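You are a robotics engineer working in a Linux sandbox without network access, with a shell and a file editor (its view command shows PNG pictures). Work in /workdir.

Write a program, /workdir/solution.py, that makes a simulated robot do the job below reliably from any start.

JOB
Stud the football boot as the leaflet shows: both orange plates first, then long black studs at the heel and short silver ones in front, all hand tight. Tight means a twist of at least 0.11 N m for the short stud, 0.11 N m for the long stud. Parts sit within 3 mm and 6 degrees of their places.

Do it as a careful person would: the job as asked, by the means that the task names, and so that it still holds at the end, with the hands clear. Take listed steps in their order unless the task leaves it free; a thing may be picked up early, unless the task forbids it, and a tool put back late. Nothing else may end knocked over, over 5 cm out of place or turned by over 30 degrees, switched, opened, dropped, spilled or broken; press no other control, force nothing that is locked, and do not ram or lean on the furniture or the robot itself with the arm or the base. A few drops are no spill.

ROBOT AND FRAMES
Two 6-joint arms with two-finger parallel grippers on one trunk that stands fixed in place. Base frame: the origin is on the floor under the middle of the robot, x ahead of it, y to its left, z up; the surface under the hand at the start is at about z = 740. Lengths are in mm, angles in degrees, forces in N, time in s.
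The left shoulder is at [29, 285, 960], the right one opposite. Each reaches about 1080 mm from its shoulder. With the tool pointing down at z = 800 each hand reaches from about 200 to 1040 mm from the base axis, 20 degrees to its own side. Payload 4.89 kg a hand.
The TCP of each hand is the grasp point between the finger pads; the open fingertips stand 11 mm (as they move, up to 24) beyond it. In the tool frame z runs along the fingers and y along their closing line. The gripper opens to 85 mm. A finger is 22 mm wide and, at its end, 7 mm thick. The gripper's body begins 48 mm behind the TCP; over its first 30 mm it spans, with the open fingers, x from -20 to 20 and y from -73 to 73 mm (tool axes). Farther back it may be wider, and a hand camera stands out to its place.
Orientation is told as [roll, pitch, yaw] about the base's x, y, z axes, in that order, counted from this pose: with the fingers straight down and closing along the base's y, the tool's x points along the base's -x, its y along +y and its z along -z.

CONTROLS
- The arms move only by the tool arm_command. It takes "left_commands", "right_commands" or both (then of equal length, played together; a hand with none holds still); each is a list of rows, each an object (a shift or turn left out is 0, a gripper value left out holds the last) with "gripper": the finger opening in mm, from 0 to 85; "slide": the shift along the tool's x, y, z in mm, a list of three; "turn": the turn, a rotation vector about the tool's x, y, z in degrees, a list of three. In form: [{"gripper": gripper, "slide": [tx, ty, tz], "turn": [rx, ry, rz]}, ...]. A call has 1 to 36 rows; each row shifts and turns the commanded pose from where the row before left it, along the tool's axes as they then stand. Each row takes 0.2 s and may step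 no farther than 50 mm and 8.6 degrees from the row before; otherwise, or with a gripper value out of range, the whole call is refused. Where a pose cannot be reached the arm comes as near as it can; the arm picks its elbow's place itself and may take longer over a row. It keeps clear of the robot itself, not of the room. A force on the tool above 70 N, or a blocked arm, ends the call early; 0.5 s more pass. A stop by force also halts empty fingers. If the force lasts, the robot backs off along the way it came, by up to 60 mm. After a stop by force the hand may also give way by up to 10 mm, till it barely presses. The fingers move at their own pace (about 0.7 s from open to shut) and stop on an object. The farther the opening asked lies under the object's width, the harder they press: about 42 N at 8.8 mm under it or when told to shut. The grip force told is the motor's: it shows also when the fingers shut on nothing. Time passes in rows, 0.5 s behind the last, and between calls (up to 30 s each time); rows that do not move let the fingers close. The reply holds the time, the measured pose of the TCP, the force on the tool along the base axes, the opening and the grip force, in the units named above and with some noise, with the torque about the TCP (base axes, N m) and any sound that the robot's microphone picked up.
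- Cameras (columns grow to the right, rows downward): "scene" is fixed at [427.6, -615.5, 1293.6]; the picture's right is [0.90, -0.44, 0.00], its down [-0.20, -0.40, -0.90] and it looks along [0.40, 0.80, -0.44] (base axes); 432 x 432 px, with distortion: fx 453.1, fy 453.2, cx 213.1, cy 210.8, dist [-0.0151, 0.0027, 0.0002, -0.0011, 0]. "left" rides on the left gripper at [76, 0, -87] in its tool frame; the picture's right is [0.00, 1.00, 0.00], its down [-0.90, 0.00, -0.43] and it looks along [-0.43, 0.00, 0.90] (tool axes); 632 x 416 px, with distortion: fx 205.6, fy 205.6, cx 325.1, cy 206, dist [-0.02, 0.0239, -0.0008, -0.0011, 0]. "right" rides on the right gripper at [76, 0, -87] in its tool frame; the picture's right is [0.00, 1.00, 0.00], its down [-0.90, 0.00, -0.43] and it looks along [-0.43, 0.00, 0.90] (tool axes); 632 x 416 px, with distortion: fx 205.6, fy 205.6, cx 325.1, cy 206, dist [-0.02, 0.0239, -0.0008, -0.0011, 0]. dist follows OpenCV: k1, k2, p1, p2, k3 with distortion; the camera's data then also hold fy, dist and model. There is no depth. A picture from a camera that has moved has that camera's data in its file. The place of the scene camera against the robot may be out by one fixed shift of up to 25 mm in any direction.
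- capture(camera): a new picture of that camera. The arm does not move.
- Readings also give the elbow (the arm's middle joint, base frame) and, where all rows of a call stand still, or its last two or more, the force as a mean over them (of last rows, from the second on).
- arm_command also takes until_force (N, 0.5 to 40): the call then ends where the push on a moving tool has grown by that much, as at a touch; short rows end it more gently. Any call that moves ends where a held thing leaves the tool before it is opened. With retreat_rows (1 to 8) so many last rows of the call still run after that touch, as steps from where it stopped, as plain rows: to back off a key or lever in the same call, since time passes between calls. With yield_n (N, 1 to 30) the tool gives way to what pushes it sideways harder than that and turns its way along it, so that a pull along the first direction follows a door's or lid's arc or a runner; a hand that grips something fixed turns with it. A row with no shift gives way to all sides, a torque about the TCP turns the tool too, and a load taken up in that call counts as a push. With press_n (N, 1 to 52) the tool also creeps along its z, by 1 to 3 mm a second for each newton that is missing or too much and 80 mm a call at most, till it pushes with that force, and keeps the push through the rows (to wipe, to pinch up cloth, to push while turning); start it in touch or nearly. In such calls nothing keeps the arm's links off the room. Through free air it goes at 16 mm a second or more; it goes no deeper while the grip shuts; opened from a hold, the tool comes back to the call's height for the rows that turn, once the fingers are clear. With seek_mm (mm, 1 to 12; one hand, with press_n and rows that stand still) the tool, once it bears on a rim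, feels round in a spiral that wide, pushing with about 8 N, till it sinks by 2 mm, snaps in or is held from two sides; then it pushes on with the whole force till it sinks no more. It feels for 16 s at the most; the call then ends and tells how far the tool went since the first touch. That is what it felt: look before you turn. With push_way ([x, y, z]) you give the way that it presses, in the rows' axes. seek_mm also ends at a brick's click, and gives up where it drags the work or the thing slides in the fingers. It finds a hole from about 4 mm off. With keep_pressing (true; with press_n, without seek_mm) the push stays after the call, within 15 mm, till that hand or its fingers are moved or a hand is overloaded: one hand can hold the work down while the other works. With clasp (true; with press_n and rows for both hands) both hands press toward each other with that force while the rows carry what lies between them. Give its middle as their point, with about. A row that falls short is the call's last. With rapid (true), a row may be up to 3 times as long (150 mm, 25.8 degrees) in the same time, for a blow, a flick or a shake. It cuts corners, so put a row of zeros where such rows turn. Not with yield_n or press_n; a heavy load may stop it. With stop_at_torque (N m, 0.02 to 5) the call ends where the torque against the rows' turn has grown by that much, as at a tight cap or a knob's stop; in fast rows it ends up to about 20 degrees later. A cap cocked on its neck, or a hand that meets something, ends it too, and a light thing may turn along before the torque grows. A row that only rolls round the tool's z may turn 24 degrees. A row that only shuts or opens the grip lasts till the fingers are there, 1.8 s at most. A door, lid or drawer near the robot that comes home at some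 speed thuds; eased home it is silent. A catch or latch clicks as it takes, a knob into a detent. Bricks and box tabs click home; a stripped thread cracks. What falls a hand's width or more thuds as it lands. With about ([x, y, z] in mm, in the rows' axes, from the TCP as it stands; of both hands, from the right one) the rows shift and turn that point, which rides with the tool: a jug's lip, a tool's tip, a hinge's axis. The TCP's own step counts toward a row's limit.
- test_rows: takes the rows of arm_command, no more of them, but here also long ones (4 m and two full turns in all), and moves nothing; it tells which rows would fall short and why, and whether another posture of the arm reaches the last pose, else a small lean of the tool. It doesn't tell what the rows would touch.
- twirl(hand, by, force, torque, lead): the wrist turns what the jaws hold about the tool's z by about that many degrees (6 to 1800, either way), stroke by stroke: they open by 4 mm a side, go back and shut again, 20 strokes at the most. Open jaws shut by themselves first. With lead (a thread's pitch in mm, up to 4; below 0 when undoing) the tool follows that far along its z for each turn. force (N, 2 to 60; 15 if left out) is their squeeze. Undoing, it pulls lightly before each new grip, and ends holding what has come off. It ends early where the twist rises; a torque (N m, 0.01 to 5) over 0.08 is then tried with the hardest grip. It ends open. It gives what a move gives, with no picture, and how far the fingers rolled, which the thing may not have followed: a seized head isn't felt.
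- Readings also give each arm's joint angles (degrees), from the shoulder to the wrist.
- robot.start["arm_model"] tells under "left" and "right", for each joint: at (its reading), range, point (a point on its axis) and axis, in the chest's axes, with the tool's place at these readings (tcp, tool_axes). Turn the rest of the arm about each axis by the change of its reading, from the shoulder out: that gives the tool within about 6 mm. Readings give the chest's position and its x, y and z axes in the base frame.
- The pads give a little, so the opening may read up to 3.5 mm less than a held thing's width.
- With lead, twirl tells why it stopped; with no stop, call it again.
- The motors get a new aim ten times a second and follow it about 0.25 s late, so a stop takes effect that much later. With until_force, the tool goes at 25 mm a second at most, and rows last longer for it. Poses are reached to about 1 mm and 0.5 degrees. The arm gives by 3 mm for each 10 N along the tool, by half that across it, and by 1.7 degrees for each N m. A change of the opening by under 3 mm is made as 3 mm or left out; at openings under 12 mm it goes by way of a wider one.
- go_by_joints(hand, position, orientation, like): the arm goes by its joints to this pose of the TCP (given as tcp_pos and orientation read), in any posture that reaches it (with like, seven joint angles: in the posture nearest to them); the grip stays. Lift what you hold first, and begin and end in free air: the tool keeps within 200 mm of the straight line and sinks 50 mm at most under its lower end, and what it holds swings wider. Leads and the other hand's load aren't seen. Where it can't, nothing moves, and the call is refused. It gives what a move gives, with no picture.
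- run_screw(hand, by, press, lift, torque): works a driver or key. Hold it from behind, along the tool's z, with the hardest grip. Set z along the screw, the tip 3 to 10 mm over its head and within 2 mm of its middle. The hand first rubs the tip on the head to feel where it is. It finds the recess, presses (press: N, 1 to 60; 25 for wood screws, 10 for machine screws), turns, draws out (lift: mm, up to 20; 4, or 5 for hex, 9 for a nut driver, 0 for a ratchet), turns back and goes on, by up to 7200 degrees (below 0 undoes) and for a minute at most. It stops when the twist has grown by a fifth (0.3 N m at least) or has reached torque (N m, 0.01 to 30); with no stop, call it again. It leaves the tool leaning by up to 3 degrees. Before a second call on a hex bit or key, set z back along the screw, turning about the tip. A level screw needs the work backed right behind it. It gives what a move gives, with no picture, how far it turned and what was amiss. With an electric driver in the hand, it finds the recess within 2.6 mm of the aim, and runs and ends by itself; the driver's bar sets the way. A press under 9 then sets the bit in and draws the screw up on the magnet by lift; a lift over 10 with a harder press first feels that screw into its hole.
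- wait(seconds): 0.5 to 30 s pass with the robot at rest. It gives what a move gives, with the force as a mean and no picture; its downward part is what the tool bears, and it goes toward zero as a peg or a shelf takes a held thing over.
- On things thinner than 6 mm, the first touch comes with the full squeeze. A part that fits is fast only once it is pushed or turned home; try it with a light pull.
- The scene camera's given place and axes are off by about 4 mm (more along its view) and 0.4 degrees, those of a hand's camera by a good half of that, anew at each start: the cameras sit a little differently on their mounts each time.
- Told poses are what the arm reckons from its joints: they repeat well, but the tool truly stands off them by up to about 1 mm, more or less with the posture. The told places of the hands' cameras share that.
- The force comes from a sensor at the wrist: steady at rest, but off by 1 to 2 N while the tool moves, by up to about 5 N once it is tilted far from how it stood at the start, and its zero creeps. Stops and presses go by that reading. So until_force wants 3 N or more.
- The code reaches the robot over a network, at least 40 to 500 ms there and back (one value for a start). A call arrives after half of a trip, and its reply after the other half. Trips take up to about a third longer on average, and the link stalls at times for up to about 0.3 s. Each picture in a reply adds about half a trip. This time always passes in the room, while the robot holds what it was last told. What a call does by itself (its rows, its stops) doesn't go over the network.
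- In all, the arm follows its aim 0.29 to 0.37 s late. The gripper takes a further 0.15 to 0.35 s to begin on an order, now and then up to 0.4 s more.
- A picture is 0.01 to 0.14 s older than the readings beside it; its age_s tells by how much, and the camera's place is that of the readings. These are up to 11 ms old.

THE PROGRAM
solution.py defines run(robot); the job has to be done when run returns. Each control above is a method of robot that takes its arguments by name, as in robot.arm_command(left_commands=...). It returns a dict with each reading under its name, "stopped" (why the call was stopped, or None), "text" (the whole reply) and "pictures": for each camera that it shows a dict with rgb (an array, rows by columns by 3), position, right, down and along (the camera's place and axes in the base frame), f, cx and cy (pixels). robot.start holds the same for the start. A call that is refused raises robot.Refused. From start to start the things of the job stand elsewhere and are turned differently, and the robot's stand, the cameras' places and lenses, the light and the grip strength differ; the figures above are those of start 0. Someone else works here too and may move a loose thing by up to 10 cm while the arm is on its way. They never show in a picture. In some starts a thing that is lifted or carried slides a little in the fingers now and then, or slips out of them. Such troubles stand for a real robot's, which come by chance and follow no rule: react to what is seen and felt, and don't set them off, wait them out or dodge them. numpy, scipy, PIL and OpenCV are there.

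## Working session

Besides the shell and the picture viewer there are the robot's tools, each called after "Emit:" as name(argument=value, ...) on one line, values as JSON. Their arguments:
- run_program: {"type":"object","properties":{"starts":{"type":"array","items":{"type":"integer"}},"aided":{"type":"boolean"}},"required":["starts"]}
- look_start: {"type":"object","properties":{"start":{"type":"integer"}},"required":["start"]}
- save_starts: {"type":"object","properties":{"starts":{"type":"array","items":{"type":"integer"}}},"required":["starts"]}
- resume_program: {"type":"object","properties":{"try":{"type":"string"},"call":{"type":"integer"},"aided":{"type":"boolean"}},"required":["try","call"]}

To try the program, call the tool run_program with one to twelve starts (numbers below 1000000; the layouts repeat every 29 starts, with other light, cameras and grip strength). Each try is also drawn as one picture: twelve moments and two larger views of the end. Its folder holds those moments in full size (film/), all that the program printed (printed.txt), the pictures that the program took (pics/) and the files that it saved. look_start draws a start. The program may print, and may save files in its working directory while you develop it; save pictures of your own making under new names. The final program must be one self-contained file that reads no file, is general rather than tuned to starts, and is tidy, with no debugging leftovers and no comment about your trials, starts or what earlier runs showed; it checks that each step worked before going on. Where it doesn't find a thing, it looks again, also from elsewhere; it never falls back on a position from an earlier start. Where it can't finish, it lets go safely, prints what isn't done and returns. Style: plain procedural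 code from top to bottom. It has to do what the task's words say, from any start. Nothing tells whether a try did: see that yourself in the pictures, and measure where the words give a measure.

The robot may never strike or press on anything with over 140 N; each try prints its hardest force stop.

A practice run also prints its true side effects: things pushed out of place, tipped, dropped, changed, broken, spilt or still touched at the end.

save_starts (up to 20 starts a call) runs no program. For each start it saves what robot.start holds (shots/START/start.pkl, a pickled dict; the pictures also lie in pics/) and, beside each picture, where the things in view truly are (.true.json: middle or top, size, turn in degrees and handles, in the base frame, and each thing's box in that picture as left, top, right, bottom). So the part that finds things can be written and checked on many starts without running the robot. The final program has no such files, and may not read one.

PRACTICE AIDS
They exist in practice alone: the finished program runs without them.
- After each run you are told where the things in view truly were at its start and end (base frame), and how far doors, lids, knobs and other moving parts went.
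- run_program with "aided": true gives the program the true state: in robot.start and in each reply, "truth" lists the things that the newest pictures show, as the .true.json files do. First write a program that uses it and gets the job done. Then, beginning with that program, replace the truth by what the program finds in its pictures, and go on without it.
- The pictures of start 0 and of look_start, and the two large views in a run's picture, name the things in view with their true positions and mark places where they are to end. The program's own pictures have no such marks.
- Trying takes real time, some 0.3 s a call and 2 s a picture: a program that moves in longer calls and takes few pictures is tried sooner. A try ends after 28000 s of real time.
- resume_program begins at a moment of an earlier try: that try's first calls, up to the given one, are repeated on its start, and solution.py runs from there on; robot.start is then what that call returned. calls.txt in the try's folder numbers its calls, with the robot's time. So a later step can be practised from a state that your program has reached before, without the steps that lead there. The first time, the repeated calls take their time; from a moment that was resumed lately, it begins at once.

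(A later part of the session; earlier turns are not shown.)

```bash
cd /workdir; ls; ls src dev runs; wc -l src/*.py; cat src/10_head.py src/20_motion.py
```

```text
dev
pics
runs
shots
solution.py
src
start0
v
dev:
a.py
boots.pkl
brass0.py
e1.py
e2.py
e3.py
geo.py
lib0.py
log.py
m.py
mont.py
padcal.py
pv.py
t1.py
t2.py
t3.py
t4.py
t5.py
t6.py

runs:
002_start1
004_start0
005_start0
006_start29
006_start30
006_start31
007_start0
008_start0
009_start11
010_start0
011_start0
012_start0
013_start31
013_start32
013_start33
013_start36
013_start40
013_start46

src:
10_head.py
20_motion.py
30_vision.py
35_plates_seen.py
40_studs_seen.py
90_run.py
   62 src/10_head.py
  345 src/20_motion.py
  170 src/30_vision.py
   59 src/35_plates_seen.py
  129 src/40_studs_seen.py
   10 src/90_run.py
  775 total
"""Stud a football boot: forefoot plate, heel plate, four short studs, two long studs.

Lengths are in mm and angles in degrees, in the robot's base frame. A hand's pose is
[x, y, z, yaw, lean]: the TCP, the heading of the hand (its camera is behind it), and
how far the fingers point forward from straight down. The closing line is always level.
"""
import itertools

import cv2
import numpy as np
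from scipy.ndimage import map_coordinates
from scipy.spatial.transform import Rotation

HANDS = ("left", "right")
UP = np.array([0.0, 0.0, 1.0])
DOWN_AXES = np.diag([-1.0, 1.0, -1.0])

# Heights of the table, of the stand's foot, of the tops of the wooden boards and of the sole.
TABLE, STAND, BOARD, SOLE = 740.0, 752.0, 760.0, 890.0
PLATE_THICKNESS = 5.0
MOUTH = SOLE + PLATE_THICKNESS
TRAVEL = 965.0
HOVER = 28.0

# The boot in its own frame: x toward the toe, from the middle of the forefoot sockets.
SOCKETS = np.array([[-144, -18], [-144, 22], [-29, -27], [-29, 27], [29, -26], [29, 20]], float)
# Rows of x, the sole's two edges, and the height of the boot's lowest point.
BOOT_SHAPE = np.array([[-187, -6, 8, 812], [-180, -24, 24, 803], [-165, -38, 34, 800],
                       [-140, -46, 37, 800], [-70, -45, 37, 800], [-35, -50, 44, 808],
                       [10, -52, 52, 820], [40, -46, 51, 829], [65, -32, 42, 838],
                       [80, -16, 28, 852], [88, 0, 10, 864]], float)

# The plates: outline and holes, place on the boot, and how they are held. "turns" are the
# hand's yaws against the plate's, "ledge" is the height that the fingertips stay above.
PLATES = {
    "forefoot": {"outline": np.array([[-45, -33.3], [-36.3, -42], [32.5, -40.3], [45, -28],
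                                      [45, 23], [35, 33.3], [-36.3, 41.3], [-45, 32.5]]),
                 "holes": SOCKETS[2:], "place": [0, 0], "alike": [0],
                 "turns": [0, 180], "width": 10.0, "opening": 32.0, "ledge": 5.8},
    "heel": {"outline": np.array([[-22, -18.5], [-12, -33], [12, -33], [22, -18.5],
                                  [22, 18.5], [12, 33], [-12, 33], [-22, 18.5]]),
             "holes": np.array([[0, -20], [0, 20]], float), "place": [-144, 2], "alike": [0, 180],
             "turns": [90, 270], "width": 44.0, "opening": 62.0, "ledge": 0.0}}

# The studs: which go where, their length above the flange's underside, and the ways they
# can rest, as tilts: standing, leaning on the flange, lying, and head down.
STUD_ORDER = [(2, "short"), (3, "short"), (4, "short"), (5, "short"), (0, "long"), (1, "long")]
STUD_LENGTH = {"short": 15.0, "long": 20.0}
STUD_WIDTH, THREAD_LENGTH = 18.0, 4.0
STANDING, LEANING, LYING, HEAD_DOWN = 0.0, 29.0, 98.0, 180.0
TIGHT = 0.14

# Size and enlargement of the patch of a picture in which a stud is measured.
PATCH, ZOOM = 360, 3

STATE = {}


class Trouble(Exception):
    """A step did not go as planned; the message says how."""


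# ---------------------------------------------------------------- geometry

def unit(v):
    return v / np.linalg.norm(v, axis=-1, keepdims=True)


def heading(angle):
    """Level unit vector(s) at this angle from the base's x."""
    angle = np.radians(angle)
    return np.stack([np.cos(angle), np.sin(angle), 0 * angle], -1)


def bearing(v):
    return np.degrees(np.arctan2(v[1], v[0]))


def wrap(angle, middle=0.0):
    return (angle - middle + 180.0) % 360.0 - 180.0 + middle


def placed(points, frame):
    """Points of a thing's own frame in the base frame; frame(s) are [x, y, z, yaw]."""
    frame = np.asarray(frame, float)[..., None, :]
    return (frame[..., :3] + points[:, :1] * heading(frame[..., 3])
            + points[:, 1:2] * heading(frame[..., 3] + 90) + points[:, 2:] * UP)


def at_height(points, z):
    return np.column_stack([points, np.full(len(points), z)])


def circle(radius, count):
    return radius * heading(np.arange(count) * 360.0 / count)


def axes_of(pose):
    return Rotation.from_euler("yz", [-pose[4], pose[3]], degrees=True).as_matrix() @ DOWN_AXES


def shifted(pose, shift):
    return np.concatenate([pose[:3] + shift, pose[3:]])


def climb(score, start, steps, reach=2, rounds=5):
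    """Maximise a score that takes many rows of parameters, on ever finer grids."""
    best, steps = np.array(start, float), np.array(steps, float)
    for _ in range(rounds):
        grid = itertools.product(*[range(-reach, reach + 1) if s else [0] for s in steps])
        tried = best + np.array(list(grid)) * steps
        scores = score(tried)
        best, steps, reach = tried[scores.argmax()], steps / 2, 2
    return best, scores.max()


# ---------------------------------------------------------------- the arms

def arm_sizes(start, hand):
    """Shoulder, side offset and link lengths of an arm, from the robot's own model."""
    model = start["arm_model"][hand]
    point, across = np.array(model["point"]), np.array(model["axis"][1])
    links = np.diff(point[[1, 3, 4]], axis=0)
    links -= np.outer(links @ across, across)
    return {"shoulder": point[0] + start["chest position"],
            "offset": (point[6] - point[0]) @ across,
            "length": np.linalg.norm(links, axis=1).sum(),
            "wrist": np.linalg.norm(point[6] - point[5] - ((point[6] - point[5]) @ model["axis"][6])
                                    * np.array(model["axis"][6])),
            "hand": abs((model["tcp"] - point[5]) @ model["axis"][6])}


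def posture(hand, pose):
    """Stretch left in the arm, roll of the last joint, the arm's heading, and its wrist joints."""
    arm, axes = STATE["arms"][hand], axes_of(pose)
    wrist = pose[:3] - arm["hand"] * axes[:, 2]
    away = (wrist - arm["shoulder"])[:2]
    ahead = bearing(away) - np.degrees(np.arcsin(arm["offset"] / max(np.hypot(*away), 200.0)))
    side = heading(ahead + 90)
    outward = unit(np.cross(axes[:, 2], side))
    inner = wrist - arm["wrist"] * outward
    span = inner - arm["shoulder"]
    roll = np.degrees(np.arctan2(-axes[:, 1] @ outward, -axes[:, 0] @ outward))
    return {"slack": arm["length"] - np.hypot(span @ heading(ahead), span[2]),
            "roll": wrap(roll, pose[3] - ahead), "ahead": ahead,
            "joints": np.array([wrist, inner, inner - arm["offset"] * side])}


def ahead_at(hand, point):
    """The yaw at which the hand points along its arm, above this point."""
    return posture(hand, np.array([point[0], point[1], TRAVEL, 0, 0]))["ahead"]


def reachable(hand, pose, slack=8.0):
    found = posture(hand, pose)
    return found["slack"] >= slack and abs(found["roll"]) <= 168


def within_reach(hand, pose):
    """The pose, drawn in toward the shoulder as far as the arm's length asks."""
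    for _ in range(4):
        found = posture(hand, pose)
        pose = shifted(pose, -max(0.0, 7.0 - found["slack"]) * heading(found["ahead"]))
    return pose


# ---------------------------------------------------------------- moving

def reading(hand, name):
    return np.array(STATE["reply"][hand + "_" + name], float)


def measured_axes(hand):
    return Rotation.from_euler("xyz", reading(hand, "orientation"), degrees=True).as_matrix() @ DOWN_AXES


def aim(hand):
    return STATE["aim"][hand].copy()


def measured_pose(hand):
    axes, place = measured_axes(hand), reading(hand, "tcp_pos")
    yaw = wrap(bearing(axes[:, 1]) - 90, ahead_at(hand, place))
    return np.append(place, [yaw, np.degrees(np.arctan2(axes[:, 2] @ heading(yaw), -axes[2, 2]))])


def take_measured_as_aim(hand):
    STATE["aim"][hand], STATE["aim_axes"][hand] = measured_pose(hand), measured_axes(hand)


def off_aim(hand):
    """How far the hand is from its aim: the shift in mm, or twice the turn in degrees."""
    turn = Rotation.from_matrix(STATE["aim_axes"][hand].T @ measured_axes(hand)).magnitude()
    return max(np.linalg.norm(reading(hand, "tcp_pos") - aim(hand)[:3]), 2 * np.degrees(turn))


def between(start, end, step, turn):
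    """Evenly spaced poses from after start to end."""
    count = max(np.linalg.norm(end[:3] - start[:3]) / step, np.hypot(*(end - start)[3:]) / turn, 1)
    return list(np.linspace(start, end, int(np.ceil(count)) + 1)[1:])


def along(poses, step=45.0, turn=8.0):
    return [pose for start, end in zip(poses, poses[1:]) for pose in between(start, end, step, turn)]


def play(hand, steps, **options):
    """Run steps that are poses or finger openings. Returns why a call was stopped, if one was."""
    for first in range(0, len(steps), 36):
        poses, axes, rows = [aim(hand)], STATE["aim_axes"][hand], []
        for step in steps[first:first + 36]:
            if np.ndim(step) == 0:
                rows.append({"gripper": float(step)})
                continue
            turn = Rotation.from_matrix(axes.T @ axes_of(step)).as_rotvec(degrees=True)
            rows.append({"slide": ((step[:3] - poses[-1][:3]) @ axes).round(4).tolist(), "turn": turn.round(4).tolist()})
            poses, axes = poses + [step], axes_of(step)
        try:
            STATE["reply"] = STATE["robot"].arm_command(**{hand + "_commands": rows}, **options)
        except STATE["robot"].Refused as refusal:
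            raise Trouble("the robot refused a move (%s)" % refusal) from None
        STATE["aim"][hand], STATE["aim_axes"][hand] = poses[-1], axes
        stopped = STATE["reply"]["stopped"]
        if stopped and len(poses) > 1:
            passed = np.array(along(poses, 0.2, 0.2))
            pose = passed[np.linalg.norm(passed - measured_pose(hand), axis=1).argmin()]
            STATE["aim"][hand], STATE["aim_axes"][hand] = pose, axes_of(pose)
        if off_aim(hand) > 7:
            take_measured_as_aim(hand)
            stopped = stopped or "the arm fell short"
        if stopped:
            return stopped
    return None


def move(hand, *poses, step=45.0, opening=None, **options):
    """Go through free air in straight lines, and come to rest at the last pose."""
    if off_aim(hand) > 1.5:
        take_measured_as_aim(hand)
    first = [] if opening is None else [opening]
    stopped = play(hand, first + along([aim(hand), *poses], step) + [poses[-1]], **options)
    if stopped:
        raise Trouble(stopped)


def arrive(hand, pose):
    """Go a short way to a pose, and correct what the arm missed."""
    move(hand, pose, step=15)
    miss = pose[:3] - reading(hand, "tcp_pos")
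    if np.hypot(*miss[:2]) > 0.8:
        play(hand, [shifted(pose, 0.8 * miss)] * 2)
        STATE["aim"][hand] = pose


def feel(hand, shift, force=4.0):
    """Move slowly by this shift; True if something was touched on the way."""
    return bool(play(hand, along([aim(hand), shifted(aim(hand), shift)], 2.0), until_force=force))


def aloft(hand, pose):
    """The pose at a height at which the hand clears everything on the table."""
    return within_reach(hand, shifted(pose, max(0.0, TRAVEL - pose[2]) * UP))


def travel(hand, way, opening=None):
    """Leave by the way the hand came, cross over and come down along this way."""
    make_way_for(hand)
    rise(hand, aloft(hand, way[0]), opening=opening)
    STATE["way_out"][hand] = way[::-1]
    move(hand, *way, step=30)


def rise(hand, *poses, opening=None):
    way = [pose for pose in STATE["way_out"][hand] if pose[2] > aim(hand)[2]] or [aim(hand)]
    way = [aim(hand), *way, aloft(hand, way[-1])]
    move(hand, *along(way, 25), *[within_reach(hand, pose) for pose in along([way[-1], *poses], 40, 7.9)])
    STATE["way_out"][hand] = []
    if opening is not None and abs(reading(hand, "finger_gap") - opening) > 3:
        play(hand, [opening])


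def rest_pose(hand):
    return np.append(STATE["arms"][hand]["shoulder"] * [1, 0.95, 1] + [440, 0, 120], [0, 0])


def park(hand):
    if np.linalg.norm(aim(hand) - rest_pose(hand)) > 20:
        rise(hand, rest_pose(hand))


def make_way_for(hand):
    park(HANDS[hand == "left"])


# ---------------------------------------------------------------- keeping clear

def fingertip(opening):
    """How far the fingertips stand beyond the TCP; they swing on links 57 mm long."""
    return np.sqrt(57.15 ** 2 - (opening / 2 - 5.5) ** 2) - 32.85


def hand_boxes(opening):
    """Boxes (low and high corner) round the hand's half with y > 0, in the tool frame."""
    y, tip = opening / 2, fingertip(opening)
    return np.array([[[-11, y, tip - 38], [11, y + 7, tip]],
                     [[-9, y, tip - 45], [9, y + 12.5, tip - 7]],
                     [[-14, y, tip - 62], [14, y + 34, tip - 42]],
                     [[-20, y - 4, tip - 78], [20, min(y + 45, 73), tip - 62]],
                     [[-20, 0, -88], [20, min(y + 53, 73), -48]],
                     [[-36, 0, -290], [36, 22, -98]],
                     [[-22, 0, -290], [22, 40, -88]],
                     [[-31, 0, -290], [31, 31, -98]],
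                     [[-56, 0, -123], [-28, 16, -83]],
                     [[64, 0, -118], [90, 22, -82]],
                     [[40, 0, -125], [101, 22, -98]]], float)


def box_corners(boxes):
    return np.stack([boxes[:, pick, [0, 1, 2]] for pick in itertools.product((0, 1), repeat=3)], 1)


def clearance(hand, pose, opening, cloud):
    """Distance of the hand and wrist from the table and from a cloud of points.
    The fingers, whose place is known best, are allowed 5 mm closer than the rest."""
    axes, boxes = axes_of(pose), hand_boxes(opening)
    credit = np.where(np.arange(len(boxes)) < 2, 5.0, 0.0)
    local = (cloud - pose[:3]) @ axes
    local[:, 1] = np.abs(local[:, 1])
    local = local[(np.abs(local[:, 0]) < 130) & (local[:, 1] < 105) & (local[:, 2] < 55)]
    outside = np.maximum(np.maximum(boxes[:, :1] - local, local - boxes[:, 1:]), 0)
    to_cloud = np.linalg.norm(outside, axis=2).min(1, initial=99.0)
    to_table = (box_corners(boxes) @ axes[2]).min(1) + pose[2] - TABLE
    inside = np.where(to_cloud > 0, 1.0, 0.0)
    joints = posture(hand, pose)["joints"]
    to_wrist = min(np.linalg.norm(cloud - joints[:, None], axis=2).min(), joints[:, 2].min() - TABLE) - 72
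    return min((np.minimum(to_cloud, to_table) + credit * inside).min(), to_wrist)


def on_boot(points):
    return placed(np.array(points, float), STATE["boot"])


def boot_points():
    """Points on the boot's surface, in its own frame."""
    points = []
    for x in np.arange(BOOT_SHAPE[0, 0], BOOT_SHAPE[-1, 0] + 1, 5.5):
        near, far, low = (np.interp(x, BOOT_SHAPE[:, 0], BOOT_SHAPE[:, k]) for k in (1, 2, 3))
        for angle in np.radians(np.arange(0, 181, 12)):
            points.append([x, (near + far + (far - near) * np.cos(angle)) / 2,
                           SOLE - 15 - (SOLE - 15 - low) * np.sqrt(abs(np.sin(angle)))])
        points += [[x, y, SOLE] for y in np.linspace(near, far, 9)]
    return points


def stud_cloud(place, length=20.0):
    return place + np.vstack([circle(9.5, 12) + UP, circle(8.7, 12) + 9 * UP, circle(6.5, 8) + length * UP])


def fixed_cloud():
    """Points on the boot with what has been fitted to it, on its stand, and on the leaflet behind it."""
    points = boot_points()
    points += [[x, y, STAND] for x in range(-172, 3, 12) for y in range(-52, 53, 13)]
    points += [p + [-105, 0, z] for p in circle(26, 12) for z in range(755, 805, 12)]
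    points += [[x, 170 + 0.8 * rise, TABLE + rise] for x in range(-270, 200, 20) for rise in range(0, 280, 20)]
    if "forefoot" in STATE["done"]:
        points += [[x, y, MOUTH + z] for x in np.linspace(-13, 13, 7) for y in (-5, 5) for z in (3, 7, 11)]
    for number, kind in STUD_ORDER:
        if number in STATE["done"]:
            points += list(stud_cloud(np.append(SOCKETS[number], MOUTH), STUD_LENGTH[kind]))
    return on_boot(points)


def is_clear(hand, pose, opening, cloud):
    return reachable(hand, pose) and clearance(hand, pose, opening, cloud) >= 5.5


def way_in(hand, pose, opening, cloud):
    """Poses from aloft down to a little before this pose along which the hand stays clear, or None."""
    if not is_clear(hand, pose, opening, cloud):
        return None
    forward = axes_of(pose)[:, 2]
    for back in (0, 50, 110, 180) if pose[4] else (0,):
        entry = within_reach(hand, shifted(pose, -(HOVER + back) * forward))
        way = [aloft(hand, entry), entry, within_reach(hand, shifted(pose, -HOVER * forward))]
        if all(clearance(hand, passed, opening, cloud) >= 5.5 for passed in along(way + [pose], 14)):
            return way
    return None


def holding(point, yaw, lean, offset):
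    """The pose at which a point with this offset in the tool frame lies here."""
    pose = np.append(point, [yaw, lean])
    return shifted(pose, -axes_of(pose) @ offset)


def grip_offset(width, margin, *placings):
    """Where a point of a part should lie in the tool frame for the pads to reach as far over it as
    they can. Each placing is the hand's lean and the point's height above what the part rests on."""
    across = np.arange(-5, 5.1, 0.5)
    beyond = np.full(len(across), -5.0)
    for lean, height in placings:
        sine, cosine = np.sin(np.radians(lean)), np.cos(np.radians(lean))
        beyond = np.maximum(beyond, (margin - height + 11 * abs(sine) - across * sine) / cosine)
    best = (beyond + 0.2 * np.abs(across)).argmin()
    return np.array([across[best], 0, fingertip(width) + beyond[best]])
```

```bash
cd /workdir; cat src/30_vision.py src/35_plates_seen.py src/40_studs_seen.py src/90_run.py
```

```text
# ---------------------------------------------------------------- pictures

def as_view(picture, hand):
    """A hand camera's picture with its corrected place, and the hand's pose."""
    axes = measured_axes(hand)
    return {"rgb": picture["rgb"].astype(np.float32) + 4,
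            "position": reading(hand, "tcp_pos") + axes @ STATE["mount"][hand],
            "axes": np.array([picture["right"], picture["down"], picture["along"]]),
            "focal": np.array([picture["f"], picture.get("fy", picture["f"])]),
            "centre": np.array([picture["cx"], picture["cy"]]),
            "dist": np.array(picture.get("dist", np.zeros(5)), float),
            "hand": hand, "tcp": reading(hand, "tcp_pos"), "tool": axes,
            "opening": float(reading(hand, "finger_gap"))}


def look(hand):
    return as_view(STATE["robot"].capture(camera=hand)["pictures"][hand], hand)


def project(view, points):
    local = (points - view["position"]) @ view["axes"].T
    depth = np.maximum(local[..., 2], 5.0)
    x, y = np.clip(local[..., 0] / depth, -2.5, 2.5), np.clip(local[..., 1] / depth, -2.5, 2.5)
    k1, k2, p1, p2, k3 = view["dist"]
    r = x * x + y * y
    radial = 1 + r * (k1 + r * (k2 + r * k3))
    return np.stack([x * radial + 2 * p1 * x * y + p2 * (r + 2 * x * x),
                     y * radial + p1 * (r + 2 * y * y) + 2 * p2 * x * y], -1) * view["focal"] + view["centre"]


def on_level(view, pixels, z):
    """Where the rays of these pixels meet the height z."""
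    matrix = np.vstack([np.column_stack([np.diag(view["focal"]), view["centre"]]), [0, 0, 1]])
    flat = cv2.undistortPoints(np.array(pixels, float).reshape(-1, 1, 2), matrix, view["dist"])[:, 0]
    rays = at_height(flat, 1.0) @ view["axes"]
    return view["position"] + rays * ((z - view["position"][2]) / np.minimum(rays[:, 2:], -0.05))


def sample(image, pixels):
    if image.ndim == 3:
        return np.stack([sample(image[..., k], pixels) for k in range(image.shape[2])], -1)
    return map_coordinates(image, [pixels[..., 1], pixels[..., 0]], order=1, cval=0.0)


def blur(image, sigma):
    return cv2.GaussianBlur(image, (0, 0), sigma)


def cover(view, mask, points):
    """Clear the mask where the convex hull of the points shows."""
    cv2.fillConvexPoly(mask, cv2.convexHull(project(view, points).round().astype(np.int32)), 0)


def past_hand(view):
    """1 where the camera sees past its own hand."""
    mask = np.ones(view["rgb"].shape[:2], np.float32)
    for corners in box_corners(hand_boxes(view["opening"])[:5]):
        for side in (1, -1):
            cover(view, mask, view["tcp"] + (corners * [1, side, 1]) @ view["tool"].T)
    return cv2.erode(mask, np.ones((3, 3), np.uint8))


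def past_boot(view):
    """1 where the camera sees past its own hand and the boot."""
    mask = past_hand(view)
    cover(view, mask, on_boot(boot_points()))
    return cv2.erode(mask, np.ones((5, 5), np.uint8))


def from_above(view, image, z, step):
    """The image laid out on the boot's surroundings at this height, and the points of its cells."""
    across, along_boot = np.meshgrid(np.arange(-300, 166, step), np.arange(-560, 500, step))
    points = on_boot(np.column_stack([along_boot.ravel(), across.ravel(), np.full(across.size, z)]))
    points = points.reshape(*across.shape, 3)
    pixels = project(view, points).astype(np.float32)
    return cv2.remap(image, pixels[..., 0], pixels[..., 1], cv2.INTER_LINEAR), points


def tints(view):
    """How much redder than green, and greener than blue, each pixel is."""
    logs = np.log(blur(view["rgb"], 0.6) + 4)
    return logs[..., 0] - logs[..., 1], logs[..., 1] - logs[..., 2]


def calibrate_camera(hand, picture):
    """Find where the camera sits on the hand, from the pale rims of the open fingers."""
    STATE["mount"][hand] = (picture["position"] - reading(hand, "tcp_pos")) @ measured_axes(hand)
    view = as_view(picture, hand)
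    inner, outer = view["opening"] / 2 + 1.7, view["opening"] / 2 + 6.9
    back, front = fingertip(view["opening"]) - 37.2, fingertip(view["opening"]) - 2.7
    edges = [(y, z, out, 0) for z in np.linspace(back + 3, front - 4, 10) for y, out in ((inner, -0.6), (outer, 0.6))]
    edges += [(y, back, 0, -0.6) for y in np.linspace(inner + 1, outer - 1, 6)]
    edges += [(y, front, 0, 1.0) for y in np.linspace(inner + 1, outer - 1, 3)]
    points = np.array([[11, side * y, z] for y, z, _, _ in edges for side in (1, -1)])
    normals = np.array([[0, side * dy, dz] for _, _, dy, dz in edges for side in (1, -1)])
    light = np.sqrt(blur(view["rgb"].mean(2), 0.6))

    def score(shifts):
        pale, dark = (sample(light, project(view, view["tcp"] + (p - shifts[:, None]) @ view["tool"].T))
                      for p in (points - normals, points + normals))
        return np.clip(pale - dark, -1, 1.5).mean(1)

    shift, quality = climb(score, [0, 0, 0], [1, 1, 1], reach=9, rounds=6)
    STATE["mount"][hand] += shift
    return quality > 0.6


# ---------------------------------------------------------------- finding the boot

def brass_spots(view):
    """Pixel centres of small yellow spots on a pale ground."""
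    rgb = view["rgb"]
    yellow = blur(np.log(rgb[..., 1] / rgb[..., 2]), 0.7)
    ground = cv2.medianBlur(np.clip(rgb, 1, 255).astype(np.uint8), 41).astype(np.float32)
    extra = yellow - np.log(ground[..., 1] / ground[..., 2])
    pale = (ground.min(2) > 0.6 * ground.max(2)) & (ground.min(2) > 70)
    mask = cv2.morphologyEx(((extra > 0.3) & pale).astype(np.uint8), cv2.MORPH_CLOSE, np.ones((3, 3), np.uint8))
    outlines = cv2.findContours(mask, cv2.RETR_EXTERNAL, cv2.CHAIN_APPROX_NONE)[0]
    moments = [cv2.moments(cv2.convexHull(outline)) for outline in outlines]
    return np.array([[m["m10"] / m["m00"], m["m01"] / m["m00"]] for m in moments if 4 < m["m00"] < 900]).reshape(-1, 2)


def match_pattern(pattern, spots, tolerance):
    """The frame [x, y, 0, yaw] that lays the most points of a flat pattern on spots, and their number."""
    frames = []
    for i, j in itertools.permutations(range(len(spots)), 2):
        for a, b in itertools.combinations(range(len(pattern)), 2):
            seen, known = spots[j, :2] - spots[i, :2], pattern[b] - pattern[a]
            if abs(np.hypot(*seen) - np.hypot(*known)) < tolerance:
                yaw = wrap(bearing(seen) - bearing(known))
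                middle = placed(at_height((pattern[[a]] + pattern[[b]]) / 2, 0), [0, 0, 0, yaw])[0]
                frames.append(np.append((spots[i, :2] + spots[j, :2]) / 2 - middle[:2], [0, yaw]))
    if not frames:
        return None, 0
    misses = np.linalg.norm(placed(at_height(pattern, 0), frames)[:, :, None, :2] - spots[:, :2], axis=3).min(2)
    best = np.minimum(misses / tolerance, 1).sum(1).argmin()
    return frames[best], int((misses[best] < tolerance).sum())


def fit_sockets(views, frame):
    """Refine the boot's frame on the outlines of its bare brass sockets."""
    rim = circle(1.0, 20)
    middles = at_height(SOCKETS, SOLE + PLATE_THICKNESS / 2)
    images = [(np.log(blur(view["rgb"][..., 2], 0.7)), past_hand(view)) for view in views]

    def score(frames):
        centres, total, count = placed(middles, frames)[:, :, None], 0, 1e-9
        for view, (blue, visible) in zip(views, images):
            slant = (centres - view["position"]) * [1, 1, 0] / (view["position"][2] - centres[..., 2:])
            outline = centres + 5.3 * rim + 1.6 * slant * np.tanh(4 * (slant * rim).sum(-1, keepdims=True))
            inside, outside = project(view, outline - 0.9 * rim), project(view, outline + 0.9 * rim)
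            weight = sample(visible, project(view, placed(middles, frame)[:, None] + 9 * rim)).min(1)[:, None]
            total = total + (weight * np.tanh(sample(blue, outside) - sample(blue, inside))).sum((1, 2))
            count += weight.sum() * len(rim)
        return total / count

    return climb(score, frame, [1.2, 1.2, 0, 0.6], reach=4, rounds=6)


def find_boot(views):
    spots = np.vstack([on_level(view, pixels, SOLE + 3) for view in views
                       for pixels in [brass_spots(view)] if len(pixels)] + [np.zeros((0, 3))])
    spots = spots[(spots[:, 0] > 400) & (np.hypot(spots[:, 0], spots[:, 1]) < 1150)]
    frame, count = match_pattern(SOCKETS, spots[:60], 5.0)
    if count < 5:
        return None
    frame, quality = fit_sockets(views, frame)
    return frame if quality > 0.2 else None


# ---------------------------------------------------------------- finding plates
# A plate's frame is [x, y, z, yaw], with z at its underside.

def orange(view):
    return np.clip((tints(view)[0] - 0.34) / 0.22, 0, 1)


def plate_edges(name):
    """Points along a plate's outline and holes, and normals that point away from its material."""
    outline, ring = at_height(PLATES[name]["outline"], 0), circle(1.0, 16)
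    points = [np.append(hole, 0) + 6.1 * ring for hole in PLATES[name]["holes"]]
    normals = [-ring] * len(points)
    for start, end in zip(outline, np.roll(outline, -1, 0)):
        count = int(np.linalg.norm(end - start) / 3)
        points.append(np.linspace(start, end, count + 2)[1:-1])
        normals.append(np.tile(np.cross(unit(end - start), UP), (count, 1)))
    return np.vstack(points), np.vstack(normals)


def fit_plate(views, name, frame, steps):
    """Refine a plate's frame on its edges; also gives the share of them that is confirmed."""
    points, normals = plate_edges(name)
    images = [(orange(view), past_hand(view)) for view in views]

    def score(frames, depth):
        edges, outward = placed(points, frames), placed(normals, frames * [0, 0, 0, 1])
        total, count = 0, 10
        for view, (image, visible) in zip(views, images):
            hidden_wall = ((view["position"] - edges) * outward).sum(-1, keepdims=True) < 0
            seen = edges + hidden_wall * PLATE_THICKNESS * UP
            weight = sample(visible, project(view, placed(points, frame) + PLATE_THICKNESS * UP))
            for away in (depth / 2, depth):
                total = total + (sample(image, project(view, seen - away * outward))
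                                 - sample(image, project(view, seen + away * outward))) @ weight / 2
            count += weight.sum()
        return total / count

    frame = climb(lambda frames: score(frames, 3.0), frame, steps, reach=3, rounds=2)[0]
    return climb(lambda frames: score(frames, 1.2), frame, np.array(steps) / 4, rounds=4)


def spot_plate(view, name):
    """The frame in which the plate's shape best fits the orange in a view, or None."""
    step, best, frame = 2.0, 0.62, None
    for level in (BOARD, TABLE, SOLE):
        visible = past_hand(view) if level == SOLE else past_boot(view)
        image, points = from_above(view, orange(view) * visible, level + PLATE_THICKNESS, step)
        for yaw in range(0, 360 // len(PLATES[name]["alike"]), 10):
            outline = placed(at_height(PLATES[name]["outline"], 0), [0, 0, 0, yaw])[:, 1::-1] / step + 34
            inside = cv2.fillConvexPoly(np.zeros((69, 69), np.float32), outline.round().astype(np.int32), 1)
            outside = cv2.dilate(inside, np.ones((3, 3), np.uint8), iterations=4) - inside
            inside -= cv2.erode(inside, np.ones((3, 3), np.uint8), iterations=4)
            match = cv2.filter2D(image, -1, inside / inside.sum() - outside / outside.sum())
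            if match.max() > best:
                best, place = match.max(), points[np.unravel_index(match.argmax(), match.shape)]
                frame = np.append(place[:2], [level, STATE["boot"][3] + yaw])
    return frame


# ---------------------------------------------------------------- finding studs
# A stud's pose is that of a hand whose fingers point along its thread, with the TCP
# in the middle of its flange's underside.

def stud_axis(yaw, tilt):
    """Unit vector(s) from a stud's flange toward its head."""
    tilt = np.radians(tilt)[..., None]
    return np.cos(tilt) * UP - np.sin(tilt) * heading(yaw)


def stud_edges(kind, axes, toward):
    """Edges of studs with these axes, seen from one direction: their points about the
    stud's middle, their normals and their lengths."""
    length = STUD_LENGTH[kind]
    heights, radii = np.array([0.2, 9.5, length - 0.9]) - length / 2, np.array([9.8, 8.7, 6.5])
    across = unit(np.cross(toward, [0.6, 0.8, 0.01]))
    ring = circle(1.0, 24) @ np.array([across, np.cross(toward, across), toward])
    axes = axes[:, None]
    slope = (ring * axes).sum(-1, keepdims=True)
    radial = ring - slope * axes
    widest = (heights * slope + radii * np.linalg.norm(radial, axis=-1, keepdims=True)).argmax(-1)[..., None]
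    radial = unit(radial + 1e-6 * across)
    facing = axes @ toward
    face = np.where(facing > 0, 2, 0)[..., None]
    outline = heights[widest] * axes + radii[widest] * radial
    rim = heights[face] * axes + radii[face] * radial
    stub = (heights[0] - 2.8) * axes + 2.6 * ring
    points, normals, lengths = [], [], []
    for corners, weight in ((outline, 1.0), (rim, 0.5 * (widest != face)[..., 0] * (abs(facing) > 0.2)),
                            (stub, 1.0 * (facing < 0.15))):
        chord = np.roll(corners, -1, 1) - corners
        for share in (0.17, 0.5, 0.83) if corners is outline else (0.5,):
            points.append(corners + share * chord)
            normals.append(np.broadcast_to(unit(ring + np.roll(ring, -1, 0)), corners.shape))
            lengths.append(weight * np.linalg.norm(np.cross(chord, toward), axis=-1) / (3 if corners is outline else 1))
    return np.hstack(points), np.hstack(normals), np.hstack(lengths)


def edge_maps(view, centre):
    """A patch round a point, enlarged: how much each pixel is an edge, for 12 directions."""
    corner = project(view, centre) - PATCH / 2 / ZOOM
    warp = np.column_stack([ZOOM * np.eye(2), -ZOOM * corner])
    logs = np.log(cv2.warpAffine(view["rgb"], warp, (PATCH, PATCH), flags=cv2.INTER_CUBIC,
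                                 borderMode=cv2.BORDER_REPLICATE).clip(4) + 8)
    down, right = np.gradient(blur(logs, 0.55 * ZOOM) * ZOOM, axis=(0, 1))
    down, right = (rise + 1.5 * (rise - rise.mean(2, keepdims=True)) for rise in (down, right))
    rises = np.array([np.linalg.norm(right * c + down * s, axis=2) for c, s, _ in circle(1.0, 24)[:12].astype(np.float32)])
    strength = np.tanh(rises / (0.1 + 3 * np.median(rises[0])))
    visible = cv2.warpAffine(past_hand(view), warp, (PATCH, PATCH))
    return corner, (strength - 0.5 * np.roll(strength, 6, 0) - 0.2) * visible


def stud_scores(view, maps, kind, axes, middles):
    """The length of edge that the view confirms, for each axis and each place of the middle."""
    corner, strength = maps
    centre = middles.mean(0)
    points, normals, lengths = stud_edges(kind, axes, unit(view["position"] - centre))
    pixels = project(view, centre + points)
    outward = project(view, centre + points + 0.1 * normals) - pixels
    directions = np.round(np.arctan2(outward[..., 1], outward[..., 0]) * 12 / np.pi).astype(int) % 12
    shifts = (project(view, middles) - project(view, centre))[:, None]
    scores = []
    for edge, direction, length in zip(pixels - corner, directions, lengths):
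        at = np.clip(np.round((edge + shifts) * ZOOM).astype(int), 0, PATCH - 1)
        scores.append(strength[direction, at[..., 1], at[..., 0]] @ length)
    return np.array(scores)


def lattice(reach, step, rise=0.0):
    level, upright = np.arange(-reach, reach + 1e-6, step), np.arange(-rise, rise + 1e-6, step)
    return np.array(list(itertools.product(level, level, upright)))


def fit_stud(views, kind, middle, tilts, reach, rise, yaws=np.arange(0, 360, 15.0)):
    """For each tilt, the stud's best pose near this middle and its score; the best comes first."""
    maps = [edge_maps(view, middle) for view in views]
    fits = []
    for tilt in tilts:
        place, turns = middle, yaws if tilt % 180 else yaws[:1]
        for shifts in (lattice(reach, min(1.5, reach / 3), rise), lattice(1.5, 0.5, min(rise, 1.5)),
                       lattice(0.4, 0.2, min(rise, 0.4))):
            axes = stud_axis(turns, np.full(len(turns), tilt))
            scores = sum(stud_scores(view, found, kind, axes, place + shifts) for view, found in zip(views, maps))
            turn, shift = np.unravel_index(scores.argmax(), scores.shape)
            place, yaw = place + shifts[shift], turns[turn]
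            turns = yaw + np.arange(-12, 13, 3.0) if len(turns) > 1 else turns
        fits.append((scores.max() / len(views), np.append(place - STUD_LENGTH[kind] / 2 * axes[turn], [yaw, tilt])))
    return sorted(fits, key=lambda fit: -fit[0])


def stud_kind(views, middle):
    """Silver studs are short and black ones long."""
    around = middle + lattice(4.5, 1.5, 0.0)
    pale = [np.percentile(sample(view["rgb"][..., 2], project(view, around)), 65) for view in views]
    return "short" if np.mean(pale) > 72 else "long"


def stud_spots(view, level):
    """Small pale or dark things that stand on this level: their kind, middle and contrast, clearest first."""
    step, on_sole = 1.5, level > BOARD
    visible = past_hand(view) if on_sole else past_boot(view)
    layers, points = from_above(view, np.dstack([blur(view["rgb"], 0.5), visible]), level + 8, step)
    logs = np.log(layers[..., :3] + 6)
    wide, narrow = (cv2.getStructuringElement(cv2.MORPH_ELLIPSE, (size, size)) for size in (23, 5))
    wood = blur((logs[..., 0] - logs[..., 2] > 0.4).astype(np.float32), 14) > 0.45
    contrasts = {"short": cv2.morphologyEx(logs[..., 2], cv2.MORPH_TOPHAT, wide),
                 "long": cv2.morphologyEx(logs.max(2), cv2.MORPH_BLACKHAT, wide)}
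    allowed = cv2.erode(layers[..., 3], narrow, iterations=2) > 0.5
    spots = []
    for kind, contrast in contrasts.items():
        contrast = blur(cv2.morphologyEx(contrast, cv2.MORPH_OPEN, narrow), 2.5)
        peaks = (contrast == cv2.dilate(contrast, wide)) & (contrast > 0.25) & allowed
        for row, column in np.argwhere(peaks):
            height = level + 8 if on_sole or wood[row, column] else TABLE + 10
            middle = on_level(view, project(view, points[row, column]), height)[0]
            spots.append((kind, middle, contrast[row, column]))
    return sorted(spots, key=lambda spot: -spot[2])


def is_wood(views, points):
    """Whether the points look like wood or a plate in all of the views that show them."""
    seen, warm = np.zeros(len(points), bool), np.ones(len(points), bool)
    for view in views:
        pixels = project(view, points)
        shown = sample(past_boot(view), pixels) > 0.5
        seen, warm = seen | shown, warm & (~shown | (sample(sum(tints(view)), pixels) > 0.42))
    return seen & warm


def begin(robot):
    STATE.clear()
    STATE.update(robot=robot, reply=robot.start, aim={}, aim_axes={}, mount={},
                 way_out={hand: [] for hand in HANDS},
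                 arms={hand: arm_sizes(robot.start, hand) for hand in HANDS})
    for hand in HANDS:
        take_measured_as_aim(hand)
        calibrate_camera(hand, robot.start["pictures"][hand])
```

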